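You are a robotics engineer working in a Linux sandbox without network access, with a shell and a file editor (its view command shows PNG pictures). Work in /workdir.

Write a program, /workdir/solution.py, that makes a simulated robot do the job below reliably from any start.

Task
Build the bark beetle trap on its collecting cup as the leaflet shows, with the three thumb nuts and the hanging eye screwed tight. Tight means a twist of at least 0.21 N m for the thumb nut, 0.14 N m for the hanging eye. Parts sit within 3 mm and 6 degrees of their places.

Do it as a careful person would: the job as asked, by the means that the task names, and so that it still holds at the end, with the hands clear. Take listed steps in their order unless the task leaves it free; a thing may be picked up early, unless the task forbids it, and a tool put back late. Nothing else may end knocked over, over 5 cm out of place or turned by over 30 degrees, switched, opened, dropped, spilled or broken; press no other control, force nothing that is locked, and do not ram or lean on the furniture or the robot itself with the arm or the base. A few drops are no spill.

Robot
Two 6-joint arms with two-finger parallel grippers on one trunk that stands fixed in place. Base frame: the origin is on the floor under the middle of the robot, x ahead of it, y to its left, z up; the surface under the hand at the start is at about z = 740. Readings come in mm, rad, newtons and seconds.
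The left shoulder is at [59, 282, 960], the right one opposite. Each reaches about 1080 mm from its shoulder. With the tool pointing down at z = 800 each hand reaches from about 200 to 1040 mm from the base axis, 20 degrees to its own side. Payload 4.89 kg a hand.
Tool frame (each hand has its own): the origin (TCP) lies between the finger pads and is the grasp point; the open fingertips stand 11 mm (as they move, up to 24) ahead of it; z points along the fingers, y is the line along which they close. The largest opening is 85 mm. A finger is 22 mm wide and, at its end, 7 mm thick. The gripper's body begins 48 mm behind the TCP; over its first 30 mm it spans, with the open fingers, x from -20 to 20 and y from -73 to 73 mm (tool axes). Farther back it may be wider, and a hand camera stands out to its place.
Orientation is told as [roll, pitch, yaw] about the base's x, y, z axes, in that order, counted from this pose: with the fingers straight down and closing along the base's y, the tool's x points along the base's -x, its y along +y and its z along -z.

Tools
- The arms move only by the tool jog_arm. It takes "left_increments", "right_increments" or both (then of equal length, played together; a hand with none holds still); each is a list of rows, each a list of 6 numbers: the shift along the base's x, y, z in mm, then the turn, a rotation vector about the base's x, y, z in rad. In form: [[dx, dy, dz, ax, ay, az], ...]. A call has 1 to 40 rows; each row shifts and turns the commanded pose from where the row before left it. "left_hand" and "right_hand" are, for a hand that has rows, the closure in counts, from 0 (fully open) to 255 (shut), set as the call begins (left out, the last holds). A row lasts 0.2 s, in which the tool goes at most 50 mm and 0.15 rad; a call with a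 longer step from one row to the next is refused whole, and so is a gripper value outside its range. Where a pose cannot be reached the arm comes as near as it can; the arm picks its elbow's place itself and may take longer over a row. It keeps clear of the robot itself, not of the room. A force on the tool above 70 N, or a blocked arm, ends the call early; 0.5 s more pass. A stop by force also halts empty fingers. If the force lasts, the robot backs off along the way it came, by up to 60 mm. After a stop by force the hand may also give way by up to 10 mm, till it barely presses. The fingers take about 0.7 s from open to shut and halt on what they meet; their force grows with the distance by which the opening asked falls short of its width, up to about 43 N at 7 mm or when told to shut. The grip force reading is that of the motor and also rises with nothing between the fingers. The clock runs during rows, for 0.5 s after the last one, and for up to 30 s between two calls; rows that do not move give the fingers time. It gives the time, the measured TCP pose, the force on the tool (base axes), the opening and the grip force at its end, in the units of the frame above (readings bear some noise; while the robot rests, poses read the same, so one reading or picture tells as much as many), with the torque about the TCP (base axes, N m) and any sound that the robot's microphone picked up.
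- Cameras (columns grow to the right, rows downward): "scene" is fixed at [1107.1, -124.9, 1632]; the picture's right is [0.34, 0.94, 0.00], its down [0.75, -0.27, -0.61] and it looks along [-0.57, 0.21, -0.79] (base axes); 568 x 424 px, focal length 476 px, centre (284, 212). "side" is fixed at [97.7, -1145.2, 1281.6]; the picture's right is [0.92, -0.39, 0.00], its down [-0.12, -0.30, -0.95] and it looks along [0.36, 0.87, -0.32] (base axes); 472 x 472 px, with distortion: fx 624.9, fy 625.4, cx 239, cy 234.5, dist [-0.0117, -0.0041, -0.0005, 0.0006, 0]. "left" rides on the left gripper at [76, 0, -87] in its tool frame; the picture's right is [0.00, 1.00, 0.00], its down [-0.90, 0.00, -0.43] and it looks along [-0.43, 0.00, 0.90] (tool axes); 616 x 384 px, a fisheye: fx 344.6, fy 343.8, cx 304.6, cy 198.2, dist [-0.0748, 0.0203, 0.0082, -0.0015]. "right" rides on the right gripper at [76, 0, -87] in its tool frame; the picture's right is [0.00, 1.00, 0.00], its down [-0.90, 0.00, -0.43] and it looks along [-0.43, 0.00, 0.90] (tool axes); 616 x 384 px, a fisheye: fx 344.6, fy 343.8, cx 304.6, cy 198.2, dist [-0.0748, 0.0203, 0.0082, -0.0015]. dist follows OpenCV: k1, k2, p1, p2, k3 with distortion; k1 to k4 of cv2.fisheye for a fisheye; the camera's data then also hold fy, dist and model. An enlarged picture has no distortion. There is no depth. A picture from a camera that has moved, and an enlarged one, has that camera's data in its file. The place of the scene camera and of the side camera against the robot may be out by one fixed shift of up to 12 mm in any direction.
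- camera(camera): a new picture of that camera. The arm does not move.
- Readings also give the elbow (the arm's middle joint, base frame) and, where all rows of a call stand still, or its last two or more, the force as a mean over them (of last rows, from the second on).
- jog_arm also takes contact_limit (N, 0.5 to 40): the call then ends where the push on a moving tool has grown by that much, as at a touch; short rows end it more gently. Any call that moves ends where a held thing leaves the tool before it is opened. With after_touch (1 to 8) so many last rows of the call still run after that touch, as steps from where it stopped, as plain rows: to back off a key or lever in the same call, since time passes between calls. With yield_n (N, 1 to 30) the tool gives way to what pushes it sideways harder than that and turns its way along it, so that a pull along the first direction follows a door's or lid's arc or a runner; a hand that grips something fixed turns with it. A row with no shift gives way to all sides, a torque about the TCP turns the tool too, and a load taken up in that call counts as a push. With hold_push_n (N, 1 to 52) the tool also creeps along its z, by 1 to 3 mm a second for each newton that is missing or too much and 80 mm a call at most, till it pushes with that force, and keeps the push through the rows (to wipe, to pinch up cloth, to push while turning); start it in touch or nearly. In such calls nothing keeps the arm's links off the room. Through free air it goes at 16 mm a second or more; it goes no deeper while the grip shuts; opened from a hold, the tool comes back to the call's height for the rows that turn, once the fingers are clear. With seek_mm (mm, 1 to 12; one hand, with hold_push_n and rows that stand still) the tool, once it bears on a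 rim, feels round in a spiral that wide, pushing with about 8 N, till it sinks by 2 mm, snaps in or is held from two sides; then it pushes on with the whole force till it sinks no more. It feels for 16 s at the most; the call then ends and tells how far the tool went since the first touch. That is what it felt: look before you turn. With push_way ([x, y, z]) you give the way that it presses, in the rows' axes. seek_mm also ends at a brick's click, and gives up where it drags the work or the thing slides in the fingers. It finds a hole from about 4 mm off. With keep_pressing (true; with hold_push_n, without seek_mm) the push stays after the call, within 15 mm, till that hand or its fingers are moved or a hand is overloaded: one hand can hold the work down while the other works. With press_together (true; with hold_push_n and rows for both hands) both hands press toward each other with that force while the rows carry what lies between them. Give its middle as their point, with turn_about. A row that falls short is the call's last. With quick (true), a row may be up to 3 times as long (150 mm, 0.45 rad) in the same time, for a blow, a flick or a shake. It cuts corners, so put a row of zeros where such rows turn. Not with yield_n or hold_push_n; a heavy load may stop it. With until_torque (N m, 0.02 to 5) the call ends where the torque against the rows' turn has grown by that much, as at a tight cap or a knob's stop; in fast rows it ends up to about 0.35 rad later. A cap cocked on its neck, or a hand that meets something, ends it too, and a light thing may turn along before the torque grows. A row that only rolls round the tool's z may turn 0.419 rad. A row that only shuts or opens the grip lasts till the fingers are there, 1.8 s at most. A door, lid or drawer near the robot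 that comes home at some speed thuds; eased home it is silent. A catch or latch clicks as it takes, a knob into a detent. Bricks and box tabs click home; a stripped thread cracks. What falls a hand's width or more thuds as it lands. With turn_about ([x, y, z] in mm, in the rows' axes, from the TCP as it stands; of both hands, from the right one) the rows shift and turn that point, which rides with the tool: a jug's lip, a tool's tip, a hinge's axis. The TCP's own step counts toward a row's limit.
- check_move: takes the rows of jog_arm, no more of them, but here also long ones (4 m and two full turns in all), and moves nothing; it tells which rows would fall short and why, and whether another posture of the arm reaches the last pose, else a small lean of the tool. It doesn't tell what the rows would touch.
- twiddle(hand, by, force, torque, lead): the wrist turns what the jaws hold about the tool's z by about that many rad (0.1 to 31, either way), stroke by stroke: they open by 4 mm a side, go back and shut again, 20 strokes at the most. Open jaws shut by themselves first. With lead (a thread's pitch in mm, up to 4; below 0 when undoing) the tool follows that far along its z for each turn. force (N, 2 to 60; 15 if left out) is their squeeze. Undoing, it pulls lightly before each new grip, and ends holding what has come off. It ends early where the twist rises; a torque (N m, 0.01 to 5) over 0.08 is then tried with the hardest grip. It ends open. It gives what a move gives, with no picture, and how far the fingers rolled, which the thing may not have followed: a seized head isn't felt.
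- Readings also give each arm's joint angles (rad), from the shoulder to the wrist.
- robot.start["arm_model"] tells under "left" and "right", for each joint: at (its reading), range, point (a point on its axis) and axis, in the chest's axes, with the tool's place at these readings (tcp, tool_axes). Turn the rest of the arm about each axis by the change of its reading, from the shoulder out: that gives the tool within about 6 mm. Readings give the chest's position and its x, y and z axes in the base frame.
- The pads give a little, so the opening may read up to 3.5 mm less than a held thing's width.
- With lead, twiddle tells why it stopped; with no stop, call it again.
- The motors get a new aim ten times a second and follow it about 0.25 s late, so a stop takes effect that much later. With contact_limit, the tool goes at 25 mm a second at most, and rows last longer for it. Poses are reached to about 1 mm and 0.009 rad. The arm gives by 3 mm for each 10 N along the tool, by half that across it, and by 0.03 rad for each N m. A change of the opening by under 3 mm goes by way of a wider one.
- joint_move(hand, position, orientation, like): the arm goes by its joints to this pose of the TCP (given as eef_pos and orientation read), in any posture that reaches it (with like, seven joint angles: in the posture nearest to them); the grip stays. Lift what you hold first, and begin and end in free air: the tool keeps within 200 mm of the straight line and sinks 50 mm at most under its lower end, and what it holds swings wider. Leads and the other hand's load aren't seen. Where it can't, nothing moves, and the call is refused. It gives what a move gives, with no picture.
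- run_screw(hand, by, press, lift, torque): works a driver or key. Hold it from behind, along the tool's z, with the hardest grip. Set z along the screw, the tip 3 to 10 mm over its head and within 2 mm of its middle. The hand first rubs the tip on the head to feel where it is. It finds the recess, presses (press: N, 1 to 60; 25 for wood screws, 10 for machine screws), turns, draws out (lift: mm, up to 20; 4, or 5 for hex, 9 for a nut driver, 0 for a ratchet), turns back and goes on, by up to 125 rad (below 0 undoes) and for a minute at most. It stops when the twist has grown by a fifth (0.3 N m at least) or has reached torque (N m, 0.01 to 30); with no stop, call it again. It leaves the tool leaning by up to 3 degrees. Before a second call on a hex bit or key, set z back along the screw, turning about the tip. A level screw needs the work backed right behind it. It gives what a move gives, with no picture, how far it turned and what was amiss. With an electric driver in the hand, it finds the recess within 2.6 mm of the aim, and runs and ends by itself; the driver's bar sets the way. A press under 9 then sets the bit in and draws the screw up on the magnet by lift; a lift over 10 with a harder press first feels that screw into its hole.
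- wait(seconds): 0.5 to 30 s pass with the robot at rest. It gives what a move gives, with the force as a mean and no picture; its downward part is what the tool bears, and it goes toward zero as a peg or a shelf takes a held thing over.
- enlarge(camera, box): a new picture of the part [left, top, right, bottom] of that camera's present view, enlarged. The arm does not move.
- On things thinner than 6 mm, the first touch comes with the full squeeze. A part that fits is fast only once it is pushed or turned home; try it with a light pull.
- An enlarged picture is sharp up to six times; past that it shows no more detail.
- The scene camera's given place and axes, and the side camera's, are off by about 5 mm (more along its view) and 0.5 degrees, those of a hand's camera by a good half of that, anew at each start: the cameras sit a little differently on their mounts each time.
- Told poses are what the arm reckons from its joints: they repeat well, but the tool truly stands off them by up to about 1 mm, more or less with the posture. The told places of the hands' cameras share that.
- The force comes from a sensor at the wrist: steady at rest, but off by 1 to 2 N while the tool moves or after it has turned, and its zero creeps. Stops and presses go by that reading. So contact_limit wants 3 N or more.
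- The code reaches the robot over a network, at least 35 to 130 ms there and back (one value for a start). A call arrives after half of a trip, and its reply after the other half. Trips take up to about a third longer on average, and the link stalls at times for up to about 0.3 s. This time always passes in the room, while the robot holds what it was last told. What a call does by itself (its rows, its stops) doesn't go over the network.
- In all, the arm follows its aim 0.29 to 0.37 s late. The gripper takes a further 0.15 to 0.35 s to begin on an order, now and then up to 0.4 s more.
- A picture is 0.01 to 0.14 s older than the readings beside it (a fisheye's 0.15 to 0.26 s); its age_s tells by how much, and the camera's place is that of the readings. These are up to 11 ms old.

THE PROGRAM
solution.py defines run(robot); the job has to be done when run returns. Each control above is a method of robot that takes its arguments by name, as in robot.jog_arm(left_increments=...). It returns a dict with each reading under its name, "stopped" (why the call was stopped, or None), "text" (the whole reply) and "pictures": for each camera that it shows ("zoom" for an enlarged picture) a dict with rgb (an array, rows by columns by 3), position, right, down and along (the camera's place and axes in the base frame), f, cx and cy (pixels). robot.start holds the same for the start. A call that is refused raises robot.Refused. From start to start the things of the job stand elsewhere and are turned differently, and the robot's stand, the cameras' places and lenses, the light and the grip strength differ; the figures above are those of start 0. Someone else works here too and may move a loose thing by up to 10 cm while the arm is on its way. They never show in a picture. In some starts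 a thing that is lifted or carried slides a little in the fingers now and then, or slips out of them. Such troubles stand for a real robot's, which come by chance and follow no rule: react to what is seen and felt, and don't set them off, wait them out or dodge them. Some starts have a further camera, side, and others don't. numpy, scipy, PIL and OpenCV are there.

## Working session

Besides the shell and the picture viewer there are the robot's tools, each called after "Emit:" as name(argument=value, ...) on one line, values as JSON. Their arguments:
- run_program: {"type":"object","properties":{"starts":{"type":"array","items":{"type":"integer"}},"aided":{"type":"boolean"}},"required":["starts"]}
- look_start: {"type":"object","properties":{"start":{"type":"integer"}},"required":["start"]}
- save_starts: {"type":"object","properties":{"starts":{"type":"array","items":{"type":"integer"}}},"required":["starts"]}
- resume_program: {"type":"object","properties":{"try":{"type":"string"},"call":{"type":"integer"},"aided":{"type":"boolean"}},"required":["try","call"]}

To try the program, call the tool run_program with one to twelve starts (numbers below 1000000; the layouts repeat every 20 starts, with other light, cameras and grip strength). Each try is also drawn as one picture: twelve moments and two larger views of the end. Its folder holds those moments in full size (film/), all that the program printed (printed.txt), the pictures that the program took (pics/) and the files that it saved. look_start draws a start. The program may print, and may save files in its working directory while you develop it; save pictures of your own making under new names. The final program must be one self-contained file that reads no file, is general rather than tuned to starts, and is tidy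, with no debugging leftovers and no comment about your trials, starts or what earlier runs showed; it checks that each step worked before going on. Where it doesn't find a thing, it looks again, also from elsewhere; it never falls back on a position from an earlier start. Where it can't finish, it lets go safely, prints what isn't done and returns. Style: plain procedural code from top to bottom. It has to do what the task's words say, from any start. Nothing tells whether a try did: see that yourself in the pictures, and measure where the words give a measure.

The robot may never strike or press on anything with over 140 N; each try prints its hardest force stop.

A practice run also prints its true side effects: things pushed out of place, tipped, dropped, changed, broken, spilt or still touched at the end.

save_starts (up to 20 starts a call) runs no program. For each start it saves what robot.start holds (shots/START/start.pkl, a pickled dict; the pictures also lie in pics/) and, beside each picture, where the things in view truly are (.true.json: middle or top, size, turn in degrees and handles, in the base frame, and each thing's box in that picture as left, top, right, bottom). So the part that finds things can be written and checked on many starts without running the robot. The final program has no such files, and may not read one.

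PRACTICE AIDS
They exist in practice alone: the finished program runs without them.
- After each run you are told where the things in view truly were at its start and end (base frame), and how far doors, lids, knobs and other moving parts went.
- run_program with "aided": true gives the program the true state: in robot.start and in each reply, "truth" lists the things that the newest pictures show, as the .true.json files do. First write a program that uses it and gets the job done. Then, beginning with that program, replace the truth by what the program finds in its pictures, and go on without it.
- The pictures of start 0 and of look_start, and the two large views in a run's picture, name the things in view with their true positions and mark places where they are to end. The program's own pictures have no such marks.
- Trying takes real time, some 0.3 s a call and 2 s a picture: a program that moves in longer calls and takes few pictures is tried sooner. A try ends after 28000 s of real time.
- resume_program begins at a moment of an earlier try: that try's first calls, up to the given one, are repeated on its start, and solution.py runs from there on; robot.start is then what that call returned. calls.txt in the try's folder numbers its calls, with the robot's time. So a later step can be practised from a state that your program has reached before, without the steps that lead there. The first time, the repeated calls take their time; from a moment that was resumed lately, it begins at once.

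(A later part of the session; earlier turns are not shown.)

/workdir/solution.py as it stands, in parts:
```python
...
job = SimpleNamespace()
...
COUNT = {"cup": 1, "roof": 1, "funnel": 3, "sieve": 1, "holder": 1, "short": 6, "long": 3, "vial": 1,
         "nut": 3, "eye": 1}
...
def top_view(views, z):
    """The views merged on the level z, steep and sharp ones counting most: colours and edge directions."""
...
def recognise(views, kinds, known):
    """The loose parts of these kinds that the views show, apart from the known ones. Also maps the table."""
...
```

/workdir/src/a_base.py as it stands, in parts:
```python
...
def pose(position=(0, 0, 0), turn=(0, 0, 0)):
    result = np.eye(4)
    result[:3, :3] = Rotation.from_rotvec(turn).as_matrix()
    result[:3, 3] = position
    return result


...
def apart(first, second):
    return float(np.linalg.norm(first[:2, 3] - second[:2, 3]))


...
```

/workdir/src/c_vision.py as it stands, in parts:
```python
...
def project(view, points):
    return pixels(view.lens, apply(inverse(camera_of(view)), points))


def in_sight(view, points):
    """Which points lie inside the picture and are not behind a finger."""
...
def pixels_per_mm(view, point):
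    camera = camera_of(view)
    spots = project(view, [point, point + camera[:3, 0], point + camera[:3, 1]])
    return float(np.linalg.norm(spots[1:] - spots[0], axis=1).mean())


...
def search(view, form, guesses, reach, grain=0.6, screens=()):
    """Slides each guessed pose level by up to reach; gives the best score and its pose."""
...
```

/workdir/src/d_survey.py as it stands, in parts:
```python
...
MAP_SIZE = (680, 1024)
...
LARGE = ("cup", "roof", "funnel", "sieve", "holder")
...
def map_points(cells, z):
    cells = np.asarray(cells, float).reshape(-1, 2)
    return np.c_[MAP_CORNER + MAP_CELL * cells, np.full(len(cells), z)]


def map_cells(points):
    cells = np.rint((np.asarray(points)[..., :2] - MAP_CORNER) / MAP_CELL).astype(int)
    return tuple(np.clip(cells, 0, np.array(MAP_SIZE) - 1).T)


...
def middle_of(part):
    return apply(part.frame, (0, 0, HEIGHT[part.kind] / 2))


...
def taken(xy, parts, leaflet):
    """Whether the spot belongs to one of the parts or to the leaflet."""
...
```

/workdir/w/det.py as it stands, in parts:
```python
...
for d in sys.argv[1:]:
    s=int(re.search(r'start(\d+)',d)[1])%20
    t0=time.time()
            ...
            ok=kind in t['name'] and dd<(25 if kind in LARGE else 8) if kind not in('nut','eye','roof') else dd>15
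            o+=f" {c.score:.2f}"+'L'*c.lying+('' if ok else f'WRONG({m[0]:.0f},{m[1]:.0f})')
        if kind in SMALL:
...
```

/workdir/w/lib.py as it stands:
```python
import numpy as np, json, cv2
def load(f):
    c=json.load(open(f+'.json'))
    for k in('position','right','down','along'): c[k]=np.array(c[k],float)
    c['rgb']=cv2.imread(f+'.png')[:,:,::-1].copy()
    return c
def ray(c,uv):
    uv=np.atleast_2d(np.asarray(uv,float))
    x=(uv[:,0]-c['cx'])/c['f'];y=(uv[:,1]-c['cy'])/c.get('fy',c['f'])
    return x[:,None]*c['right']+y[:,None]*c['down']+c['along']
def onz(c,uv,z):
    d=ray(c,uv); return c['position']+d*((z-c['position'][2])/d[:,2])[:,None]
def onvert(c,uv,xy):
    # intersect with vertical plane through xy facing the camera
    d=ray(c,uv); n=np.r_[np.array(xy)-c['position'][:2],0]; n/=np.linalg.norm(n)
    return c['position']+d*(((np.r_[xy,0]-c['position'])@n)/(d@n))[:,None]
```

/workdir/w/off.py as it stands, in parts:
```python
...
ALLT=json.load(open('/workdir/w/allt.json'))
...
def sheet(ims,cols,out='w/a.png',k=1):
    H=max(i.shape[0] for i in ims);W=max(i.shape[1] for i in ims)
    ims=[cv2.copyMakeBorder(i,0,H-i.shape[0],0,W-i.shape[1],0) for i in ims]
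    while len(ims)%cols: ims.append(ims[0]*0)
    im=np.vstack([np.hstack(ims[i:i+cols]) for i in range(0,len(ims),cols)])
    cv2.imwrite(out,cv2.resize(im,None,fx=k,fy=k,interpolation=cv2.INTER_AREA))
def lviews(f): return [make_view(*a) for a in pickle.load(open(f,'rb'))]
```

View /workdir/w/a.png

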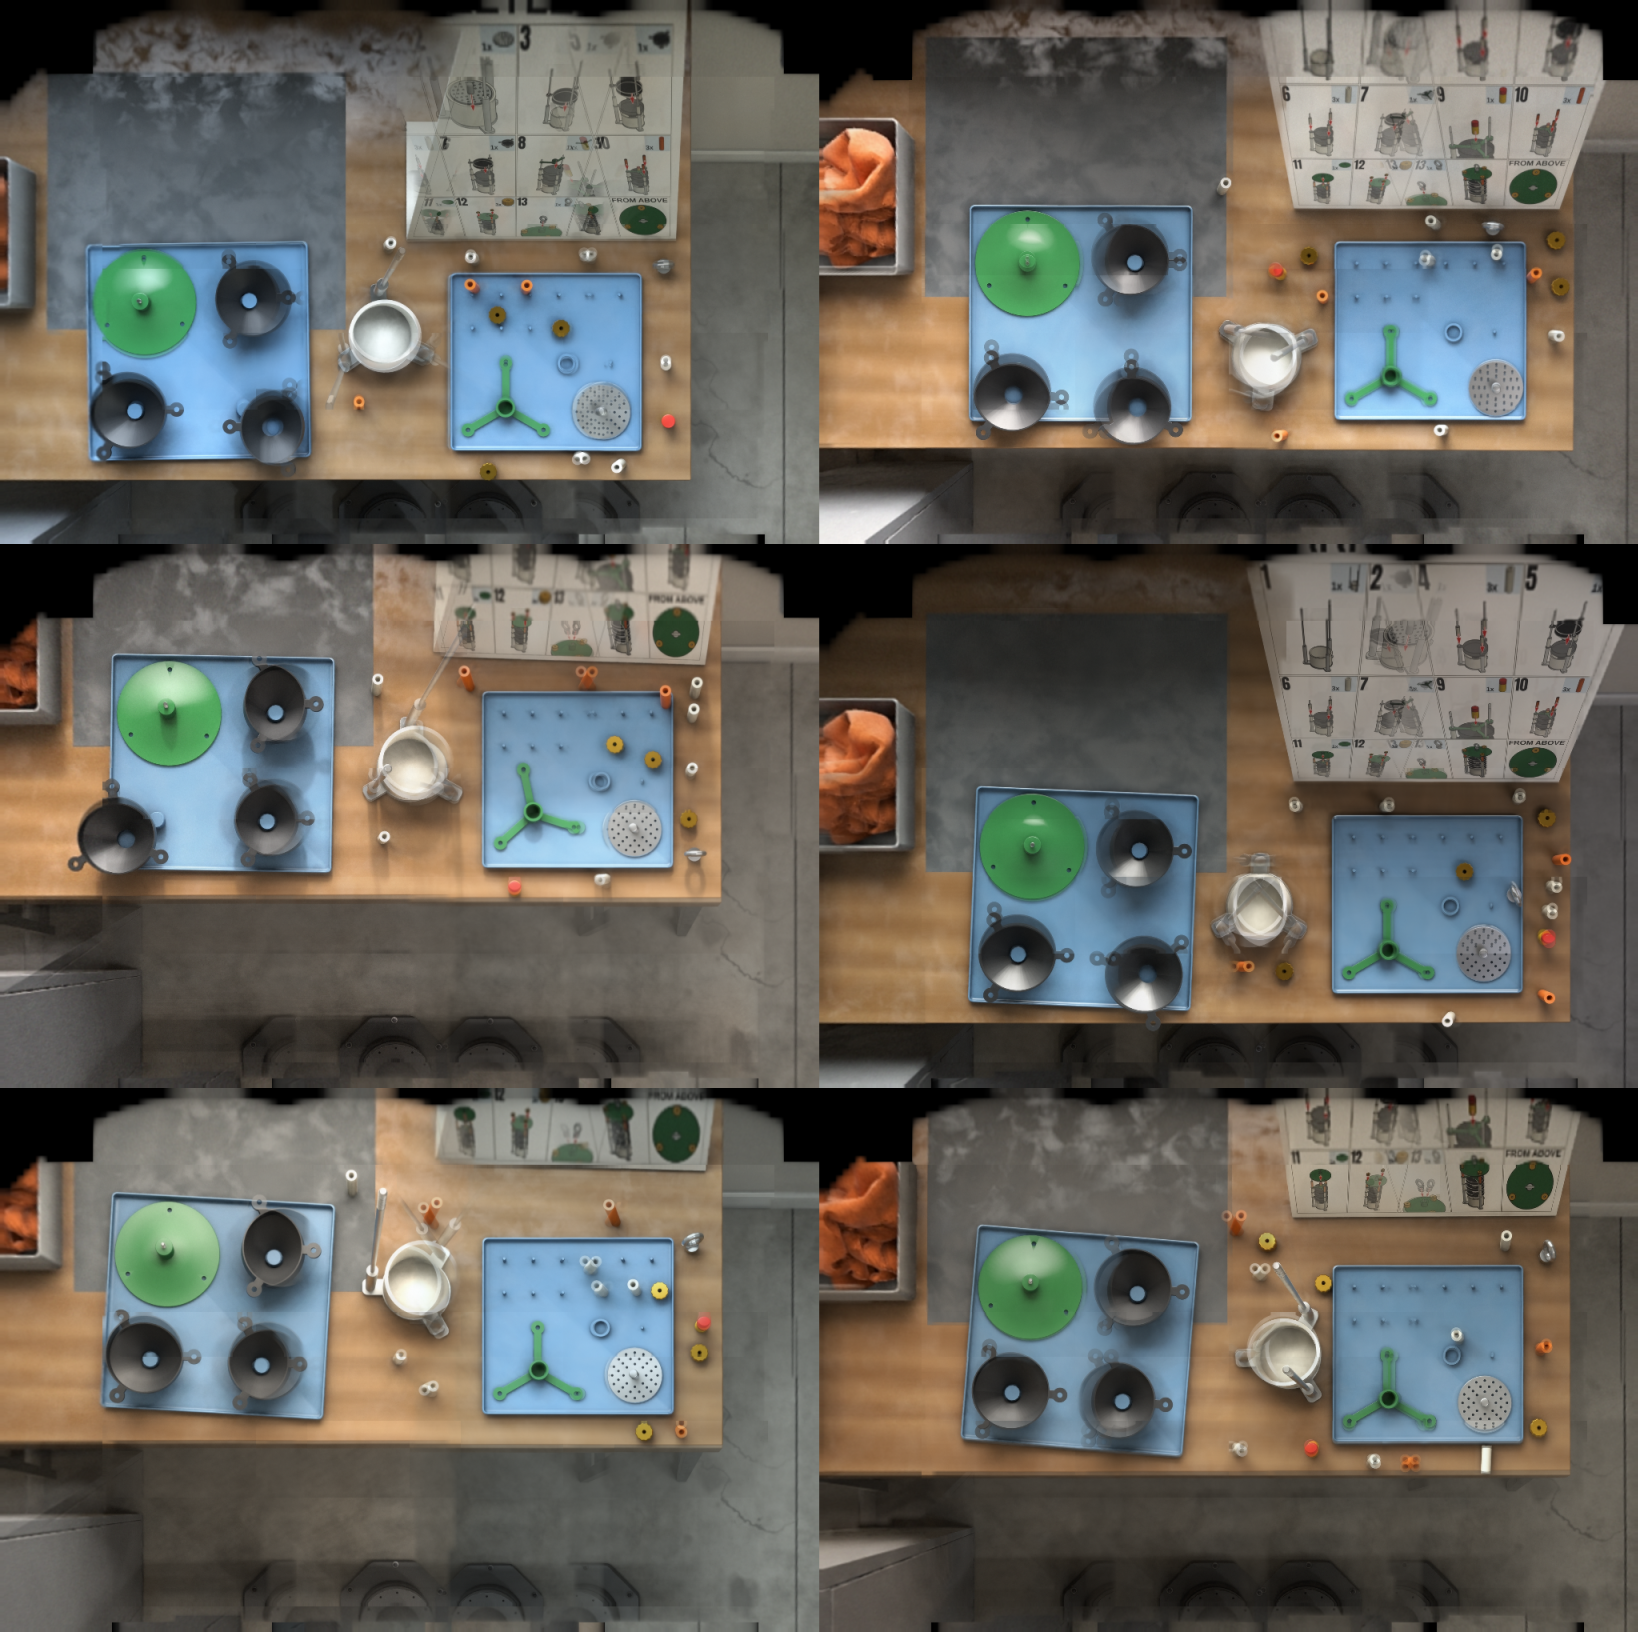

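```bash
cd /workdir; for d in runs/021_*; do echo $d $(stat -c %y $d/solution.py $d/pics/000_left.png $d/pics/005_left.png $d/survey.pkl $d/film.png | cut -c12-19); done; cat > w/det2.py <<'EOF'
exec(open('/workdir/w/off.py').read())
import re
for d in sys.argv[1:]:
    t0=time.time()
    views=lviews(d+'/survey.pkl'); job.leaflet=np.zeros((0,3))
    parts=recognise(views,list(COUNT),[])
    pickle.dump((parts,job.candidates,job.trays,job.leaflet,np.uint8(top_view(views,760).colour),time.time()-t0),open(d+'/found.pkl','wb'))
EOF
S=($(cat w/S)); export OMP_NUM_THREADS=1 OPENBLAS_NUM_THREADS=1; (python3 w/det2.py ${S[@]:0:10} & python3 w/det2.py ${S[@]:10:10} ; wait) 2>&1 | tail
```

```text
runs/021_start21 04:47:01 00:00:00 00:00:00 04:47:53 00:00:00
runs/021_start23 04:46:26 00:00:00 00:00:00 04:47:28 00:00:00
runs/021_start25 04:45:38 00:00:00 04:46:46 00:00:00
runs/021_start27 04:46:23 00:00:00 04:47:26 00:00:00
runs/021_start28 04:45:43 00:00:00 04:46:51 00:00:00
runs/021_start29 04:46:23 00:00:00 04:47:26 00:00:00
runs/021_start30 04:46:21 00:00:00 04:47:31 00:00:00
runs/021_start31 04:47:00 00:00:00 00:00:00 04:47:54 00:00:00
runs/021_start33 04:47:02 00:00:00 04:47:57 00:00:00
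runs/021_start38 04:45:42 00:00:00 04:46:44 00:00:00
runs/021_start39 04:45:37 00:00:00 04:46:47 00:00:00
stat: cannot statx 'runs/021_start25/pics/005_left.png': No such file or directory
stat: cannot statx 'runs/021_start27/pics/005_left.png': No such file or directory
stat: cannot statx 'runs/021_start28/pics/005_left.png': No such file or directory
stat: cannot statx 'runs/021_start29/pics/005_left.png': No such file or directory
stat: cannot statx 'runs/021_start30/pics/005_left.png': No such file or directory
stat: cannot statx 'runs/021_start33/pics/005_left.png': No such file or directory
stat: cannot statx 'runs/021_start38/pics/005_left.png': No such file or directory
stat: cannot statx 'runs/021_start39/pics/005_left.png': No such file or directory
```

```bash
cd /workdir; cat > w/det3.py <<'EOF'
exec(open('/workdir/w/off.py').read())
import re
ims=[]
for d in sys.argv[2:]:
    s=int(re.search(r'start(\d+)',d)[1])%20
    parts,cands,trays,leaflet,im,dt=pickle.load(open(d+'/found.pkl','rb'))
    o=f'{s} {dt:.0f}s'
    for kind in COUNT:
        P=[p for p in parts if p.kind==kind]
        o+=f' {kind[:3]}'
        if len(P)<COUNT[kind]: o+=' MISSING'
        if P: o+=f' {min(c.score for c in P):.2f}'[0:]
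        for c in P:
            m=middle_of(c)
            t=min(ALLT[str(s)],key=lambda t:np.linalg.norm(t['centre'][:2]-m[:2])); dd=np.linalg.norm(t['centre'][:2]-m[:2])
            ok=kind in t['name'] and dd<(25 if kind in LARGE else 8) if any(kind in t['name'] for t in ALLT[str(s)]) else dd>15
            o+='L'*c.lying+('' if ok else f' WRONG({m[0]:.0f},{m[1]:.0f})')
        C=sorted([c for c in cands if c.kind==kind and all(apart(c.frame,p.frame)>15 for p in P)],key=lambda c:-c.score)
        if C and C[0].score>.3: o+=f'/{C[0].score:.2f}'
    print(o.replace('0.','.'))
    im=im[...,::-1].copy()
    im[cv2.Canny(trays*255,50,100)>0]=(255,0,255)
    if len(leaflet): cv2.line(im,*[tuple(int(x) for x in map_cells(leaflet[i])[::-1]) for i in(0,30)],(0,0,255),2)
    im=im[::-1,::-1].copy()
    for p in parts:
        r,c=map_cells(middle_of(p)); cv2.putText(im,p.kind[:3],(int(MAP_SIZE[1]-c+12),int(MAP_SIZE[0]-r)),0,.55,(0,255,255) if p.kind!='eye' else (0,0,255),1+(p.kind=='eye'))
    im=im[40:-20,380:-30].copy(); cv2.putText(im,str(s),(5,30),0,1,(0,255,0),2)
    ims.append(im)
sheet(ims,5,k=float(sys.argv[1]))
EOF
python3 w/det3.py .62 $(cat w/S)
```

```text
0 63s cup .59 roo .64 fun .66 sie .72 hol .77 sho .80/.35 lon .87/.39 via .89/.56 nut .69/.35 eye .44/.42
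1 55s cup .57 roo .68 fun .66 sie .73 hol .71 sho .79/.31 lon .79/.43 via .76/.56 nut .62/.34 eye .49/.44
2 58s cup .52 roo .65 fun .62 sie .71 hol .76 sho .69/.36 lon .74/.58 via .79/.49 nut .67/.33 eye .53/.49
3 63s cup .58 roo .64 fun .63 sie .63 hol .73 sho .79 lon .66/.36 via .83/.44 nut .56 eye .42/.38
4 48s cup .49 roo .65 fun .55 sie .74 hol .71 sho .52/.51 lon .53/.33 via .79/.48 nut .76/.33 eye .53/.47
5 60s cup .69 roo .67 fun .65 sie .74 hol .73 sho .75L/.33 lon .74/.78 via .84/.41 nut .56/.32 eye .51/.48
6 52s cup .55 roo .65 fun .63 sie .71 hol .70 sho .73/.71 lon .80/.53 via .70/.51 nut .72/.35 eye .47/.45
7 55s cup .63 roo .71 fun .55 sie .65 hol .71 sho .63 lon .79/.43 via .78/.56 nut .64/.35 eye .45/.37
8 49s cup .42 roo .62 fun .66 sie .65 hol .58 sho MISSING .50L WRONG(503,-124)/.79 lon .80 WRONG(705,-27) WRONG(674,-447)/.79 via .71/.44 nut .62 eye .44/.46
9 43s cup .60 roo .67 fun .67 sie .75 hol .75 sho .74/.39 lon .82/.64 via .67/.42 nut .69/.35 eye .55/.53
10 54s cup .55 roo .58 fun .53 sie .78 hol .79 sho .60/.34 lon .75/.51 via .47/.46 nut .65/.38 eye MISSING/.33
11 60s cup .63 roo .70 fun .67 sie .80 hol .73 sho .79/.31 lon .81/.39 via .75/.46 nut .65/.35 eye .52/.52
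12 62s cup .60 roo .67 fun MISSING .68 sie .74 hol .73 sho .84/.42 lon .82/.35 via .82/.62 nut .59/.34 eye .59/.40
13 50s cup .63 roo .65 fun .63 sie .85 hol .76 sho .77/.36 lon .88/.58 via .84/.51 nut .69/.32 eye .55/.37
14 52s cup .54 roo .68 fun .65 sie .72 hol .74 sho .60/.34 lon .59/.64 via .76/.45 nut .64/.34 eye .53/.43
15 50s cup .59 roo .67 fun .62 sie .75 hol .73 sho .86/.47 lon .83/.49 via .84/.46 nut .66 eye .44/.36
16 55s cup .49 roo .57 fun .56 sie .70 hol .71 sho .60/.33 lon .78L/.38 via .79/.42 nut .58 eye .40/.38
17 47s cup .62 roo .66 fun .64 sie .71 hol .76 sho .74L lon .68/.65 via .83/.60 nut .50/.31 eye .57/.56
18 57s cup .46 roo .55 fun .48 sie .67 hol .75 sho .77 lon .83/.42 via .84/.50 nut .66/.36 eye .44/.42
19 48s cup .57 roo .69 fun .70 sie .82 hol .75 sho .83 lon .84/.40 via .78/.52 nut .71/.34 eye .50/.44
```

View /workdir/w/a.png

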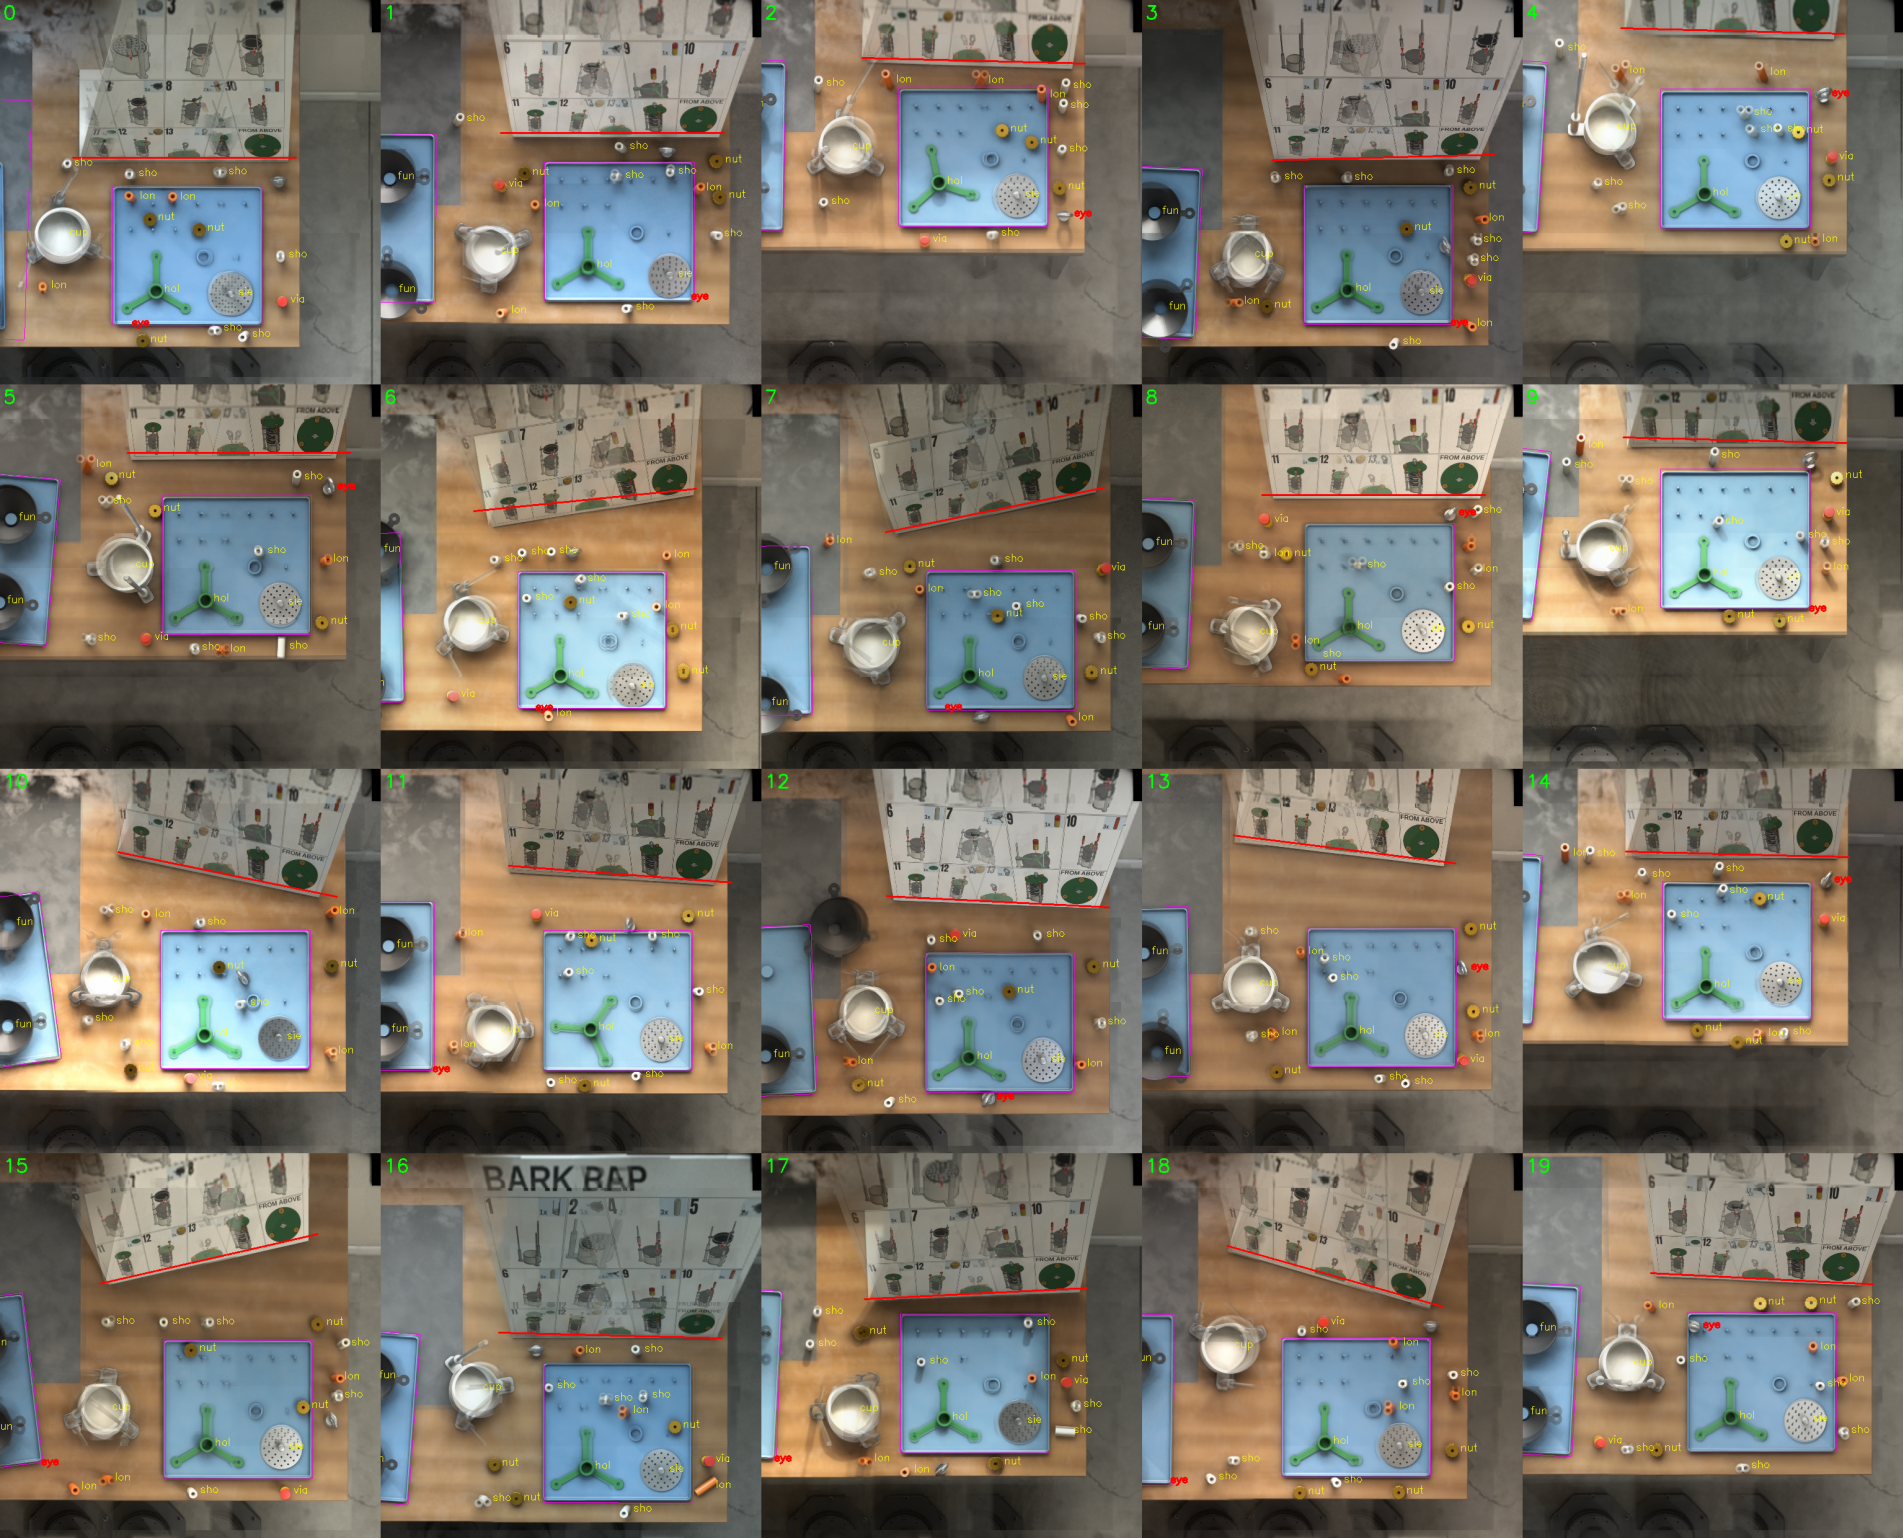

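```bash
cd /workdir; cat > w/eyes.py <<'EOF'
# approximate eye places from montage px
P={0:(279,181),1:(667,151),2:(1063,215),3:(1446,245),4:(1824,95),5:(329,487),6:(574,552),7:(982,717),8:(1450,514),9:(1810,460),10:(242,978),11:(630,924),12:(989,1099),13:(1462,967),14:(1827,879),15:(332,1419),16:(537,1351),17:(941,1469),18:(1431,1326),19:(1693,1326)}
EYE={}
for s,(u,v) in P.items():
    c=u/.62-614*(s%5)+380; r=v/.62-620*(s//5)+40
    EYE[s]=map_points([(679-r,1023-c)],0)[0,:2]
S=open('/workdir/w/S').read().split()
EOF
python3 - <<'EOF'
exec(open('/workdir/w/off.py').read()); exec(open('/workdir/w/eyes.py').read())
ims=[]
for s,d in enumerate(S):
    views=lviews(d+'/survey.pkl'); m=np.array([*EYE[s],763])
    V=[v for v in views if in_sight(v,m+25*np.array([(1,0,0),(-1,0,0),(0,1,0),(0,-1,0)])).all()]
    V.sort(key=lambda v:-pixels_per_mm(v,m))
    for v in V[:5]:
        k=pixels_per_mm(v,m); c=project(v,[m])[0]
        ims.append(cv2.resize(cv2.getRectSubPix(v.rgb[...,::-1].copy(),(int(70*k),)*2,tuple(c)),(110,110),interpolation=cv2.INTER_CUBIC))
    parts,cands,trays,leaflet,im,dt=pickle.load(open(d+'/found.pkl','rb'))
    D=(cv2.distanceTransform(trays,2,5)-cv2.distanceTransform(1-trays,2,5))*1.25
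    print(s,EYE[s].round(),len(V),' '.join(f"{c.score:.2f}{'*'*int(np.linalg.norm(c.frame[:2,3]-EYE[s])<14)}({D[map_cells(c.frame[:2,3])]:.0f})" for c in sorted([c for c in cands if c.kind=='eye'],key=lambda c:-c.score)[:7]))
sheet(ims,15)
EOF
```

```text
0 [ 684. -339.] 7 0.44(1) 0.42(16) 0.36(4) 0.35(20) 0.34(-26) 0.34(34) 0.30(15)
1 [ 744. -354.] 8 0.49(6) 0.44(-10) 0.38(9) 0.36(-12) 0.34(6) 0.34(2) 0.31(-80)
2 [ 615. -384.] 7 0.53*(-38) 0.49(-4) 0.47(-2) 0.46(-4) 0.45(-4) 0.44(-4) 0.34(-128)
3 [ 555. -389.] 7 0.42(-1) 0.38(8) 0.33(-183) 0.32(4) 0.29(-2) 0.29(-120) 0.29(5)
4 [ 857. -384.] 5 0.53*(-28) 0.52*(-28) 0.47(-1) 0.47(-2) 0.44(-2) 0.33(8) 0.30(-124)
5 [ 842. -440.] 5 0.51*(-40) 0.48(-24) 0.44(-34) 0.43(8) 0.35(-5) 0.32(6) 0.30(4)
6 [ 711. -166.] 10 0.47(-4) 0.45(8) 0.42(-1) 0.41(2) 0.37(-2) 0.35(1) 0.33(2)
7 [ 378. -221.] 5 0.45(2) 0.37(1) 0.36(-6) 0.36(-167) 0.36(-121) 0.32(2) 0.32(-2)
8 [ 787. -397.] 7 0.46(-5) 0.44*(-19) 0.29(-4) 0.29(11) 0.29(119) 0.28(4) 0.24*(-10)
9 [ 896. -355.] 5 0.55(-6) 0.53(-5) 0.47*(-18) 0.44(-1) 0.42(8) 0.39(116) 0.35(112)
10 [ 627. -264.] 7 0.33(-96) 0.30(-275) 0.29(-218) 0.29(-248) 0.29(-254) 0.28(-266) 0.28(-275)
11 [ 736. -279.] 7 0.52(-2) 0.52*(-10) 0.52(-4) 0.48(-5) 0.45(-4) 0.36(-125) 0.30(-125)
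12 [ 383. -235.] 4 0.59*(-12) 0.57*(-15) 0.40(4) 0.39(4) 0.37(2) 0.35(6) 0.34(-165)
13 [ 649. -421.] 6 0.55*(-14) 0.37(8) 0.36(-6) 0.32(-110) 0.32(6) 0.30(-10) 0.27(32)
14 [ 827. -390.] 6 0.53*(-30) 0.43(8) 0.42(2) 0.37(-59) 0.37(1) 0.30(20) 0.30(-133)
15 [ 513. -446.] 6 0.44(-2) 0.36(-128) 0.35(8) 0.34(2) 0.33(1) 0.32(1) 0.31(-30)
16 [650. -91.] 7 0.40(-77) 0.38(-20) 0.36(-21) 0.35(-121) 0.32(9) 0.31(6) 0.29(12)
17 [ 412. -138.] 6 0.57(-7) 0.56*(-34) 0.51(-5) 0.43(-5) 0.42(-5) 0.41(-4) 0.37(10)
18 [ 700. -359.] 8 0.44(6) 0.42(4) 0.38(-11) 0.37(-2) 0.30(-76) 0.29(-96) 0.29(-48)
19 [ 700. -120.] 10 0.50*(16) 0.44(9) 0.41*(14) 0.40(-5) 0.39(8) 0.36(-1) 0.36(-1)
```

View /workdir/w/a.png

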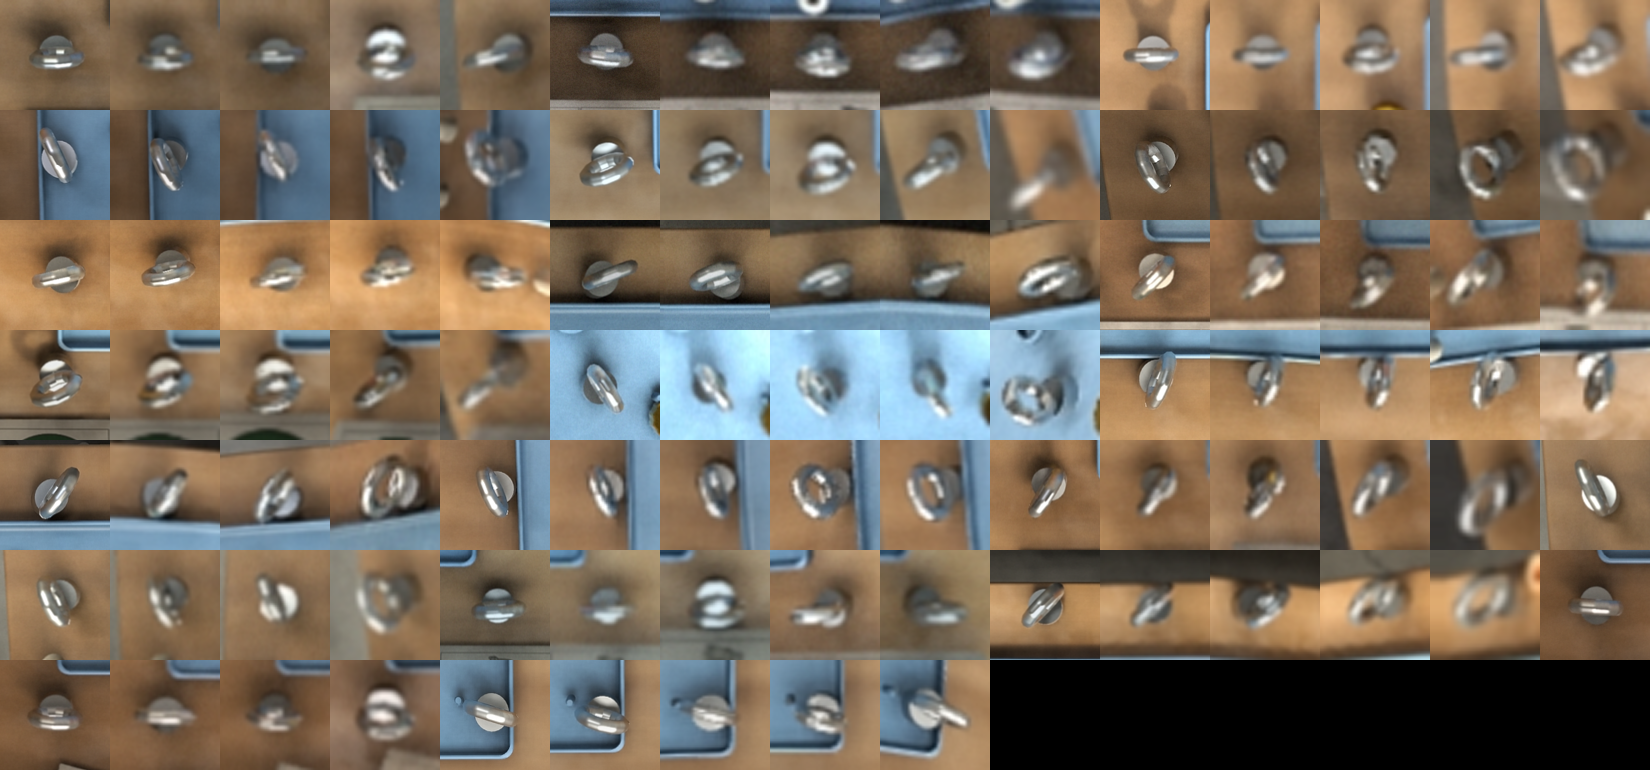

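```bash
cd /workdir; cat > w/t.py <<'EOF'
exec(open('/workdir/w/off.py').read()); exec(open('/workdir/w/eyes.py').read())
ims=[]
def odd(colour):
    colour=np.uint8(colour)
    d=np.log(colour+8.0)-np.log(cv2.medianBlur(colour,41)+8.0)
    d=np.linalg.norm(d-0.85*d.mean(2,keepdims=True),axis=2).astype(np.float32)
    return cv2.GaussianBlur(cv2.medianBlur(np.uint8(np.minimum(d*600,255)),13).astype(np.float32)/255,(0,0),4)
for s,d in enumerate(S):
    parts,cands,trays,leaflet,im,dt=pickle.load(open(d+'/found.pkl','rb'))
    t0=time.time(); r=odd(im)
    lf=pose(leaflet[15],(0,0,np.arctan2(*(leaflet[30]-leaflet[0])[1::-1])-np.pi/2))@pose((-4,0,-10))
    peaks=np.argwhere((r==cv2.dilate(r,np.ones((15,15))))&(r>.1)); peaks=peaks[np.argsort(-r[tuple(peaks.T)])]
    others=[p for p in parts if p.kind!='eye']
    job.trays=trays
    sp=[(xy,r[tuple(p)]) for p,xy in zip(peaks,map_points(peaks,0)[:,:2]) if not taken(xy,others,lf)]
    k=[i for i,(xy,v) in enumerate(sp) if np.linalg.norm(xy-EYE[s])<12]
    print(s,len(sp),k,[(round(sp[i][1],2),(sp[i][0]-EYE[s]).round()) for i in k],round(time.time()-t0,1))
    if s in (0,3,10,12,16,19):
        o=cv2.cvtColor(np.uint8(r*255),8)
        for xy,v in sp[:20]: cv2.circle(o,tuple(int(x) for x in map_cells(xy)[::-1]),12,(0,0,255),1)
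        cv2.circle(o,tuple(int(x) for x in map_cells(EYE[s])[::-1]),18,(0,255,0),2)
        ims.append(o[::-1,::-1])
sheet(ims,3,k=.5)
EOF
python3 w/t.py
```

```text
0 114 [13] [(np.float32(0.63), array([-0.,  2.]))] 0.2
1 143 [15] [(np.float32(0.72), array([-1.,  1.]))] 0.3
2 109 [11] [(np.float32(0.62), array([-0., -1.]))] 0.3
3 143 [57] [(np.float32(0.35), array([1., 0.]))] 0.3
4 107 [19] [(np.float32(0.56), array([2., 1.]))] 0.3
5 115 [10] [(np.float32(0.72), array([-2.,  1.]))] 0.3
6 156 [16] [(np.float32(0.68), array([-2.,  2.]))] 0.3
7 125 [23] [(np.float32(0.57), array([ 4., -1.]))] 0.3
8 122 [21] [(np.float32(0.61), array([ 0., -0.]))] 0.3
9 121 [24] [(np.float32(0.55), array([-3.,  2.]))] 0.3
10 174 [52] [(np.float32(0.45), array([ 2., -2.]))] 0.3
11 132 [28] [(np.float32(0.56), array([-3.,  1.]))] 0.3
12 130 [25] [(np.float32(0.49), array([-1., -1.]))] 0.3
13 125 [21] [(np.float32(0.57), array([2., 3.]))] 0.3
14 126 [12] [(np.float32(0.65), array([-3.,  1.]))] 0.3
15 119 [17] [(np.float32(0.64), array([-3.,  1.]))] 0.3
16 125 [25] [(np.float32(0.55), array([1., 0.]))] 0.3
17 138 [12] [(np.float32(0.65), array([ 2., -2.]))] 0.3
18 120 [8] [(np.float32(0.73), array([1., 1.]))] 0.3
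19 109 [] [] 0.3
```

View /workdir/w/a.png

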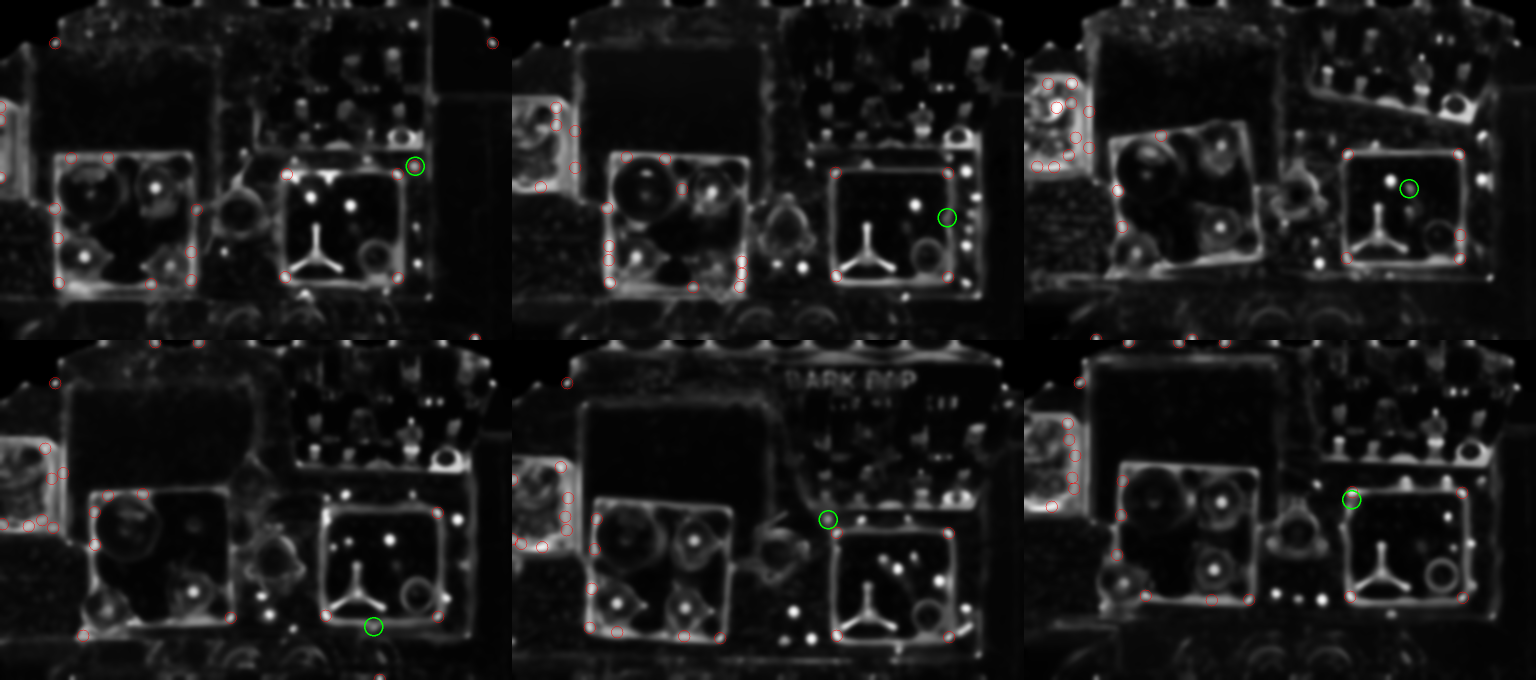

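```bash
cd /workdir; python3 - <<'EOF'
s=open('w/t.py').read()
a=s.index('def odd'); b=s.index('for s,d in')
s=s[:a]+'''def odd(colour):
    grey=np.exp(-(np.ptp(np.log(colour+8.0)+(-.05,0,.05),axis=2)/0.35)**2)
    grey=cv2.morphologyEx(np.float32(grey),cv2.MORPH_OPEN,np.ones((7,7)))
    grey=cv2.morphologyEx(grey,cv2.MORPH_TOPHAT,np.ones((31,31)))
    return cv2.GaussianBlur(grey,(0,0),5)
'''+s[b:]
s=s.replace("round(time.time()-t0,1))","*[k+str(np.sort([np.median(p.tints,axis=0)[2]/np.median(p.tints,axis=0)[0] for p in parts if p.kind==k]).round(2)).replace('0.','.') for k in ('cup','short','long')])").replace("[(round(sp[i][1],2),(sp[i][0]-EYE[s]).round()) for i in k]","*['%.2f'%sp[i][1] for i in k]")
open('w/t.py','w').write(s)
EOF
python3 w/t.py
```

```text
0 83 [1] 0.57 cup[.85] short[.93 .94 .97 .98 .98 1.01] long[.35 .38 .39]
1 75 [5] 0.51 cup[.99] short[.83 .92 .95 .99 .99 1.  ] long[.3  .31 .42]
2 36 [2] 0.62 cup[.84] short[.77 .77 .81 .87 .91 .94] long[.22 .26 .34]
3 63 [10] 0.55 cup[1.01] short[.83 .84 .84 .85 .88 .89] long[.19 .23 .25]
4 40 [9] 0.38 cup[.69] short[.82 .83 .87 1.09 1.1  1.17] long[.25 .28 .4 ]
5 32 [3] 0.74 cup[.78] short[.73 .79 .87 .9  .94 .96] long[.15 .19 .24]
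6 69 [5] 0.73 cup[.83] short[.82 .89 .89 .93 1.   1.  ] long[.41 .54 .65]
7 59 [8] 0.59 cup[.89] short[.82 .87 .9  .93 1.   1.01] long[.24 .34 .35]
8 48 [5] 0.57 cup[.75] short[.69 .73 .85 .86 1.26] long[.22 .72 .74]
9 45 [3] 0.59 cup[.72] short[.73 .87 .87 .89 .98 1.03] long[.3  .43 .44]
10 108 [18] 0.37 cup[.85] short[.73 .82 .94 .98 .99 1.02] long[.24 .41 .42]
11 81 [4] 0.65 cup[.77] short[.91 .91 .95 .99 .99 1.01] long[.37 .38 .46]
12 56 [9] 0.62 cup[.95] short[.82 .84 .87 .88 .93 .94] long[.17 .29 .3 ]
13 62 [9] 0.42 cup[.92] short[.75 .81 .87 .88 .95 .97] long[.2  .21 .28]
14 40 [4] 0.42 cup[.75] short[.69 .69 .78 .92 .97 1.01] long[.25 .3  .38]
15 44 [9] 0.67 cup[.86] short[.78 .79 .81 .83 .83 .83] long[.19 .2  .2 ]
16 86 [25] 0.26 cup[.85] short[.99 .99 1.03 1.13 1.14 1.17] long[.37 .39 .52]
17 82 [4] 0.63 cup[.74] short[.83 .86 .88 .95 .96 1.02] long[.22 .38 .41]
18 59 [5] 0.77 cup[.76] short[.83 .86 .9  .9  .94 .96] long[.21 .3  .41]
19 35 [2] 0.69 cup[1.09] short[.82 .86 .88 .91 .93 .98] long[.29 .33 .44]
```

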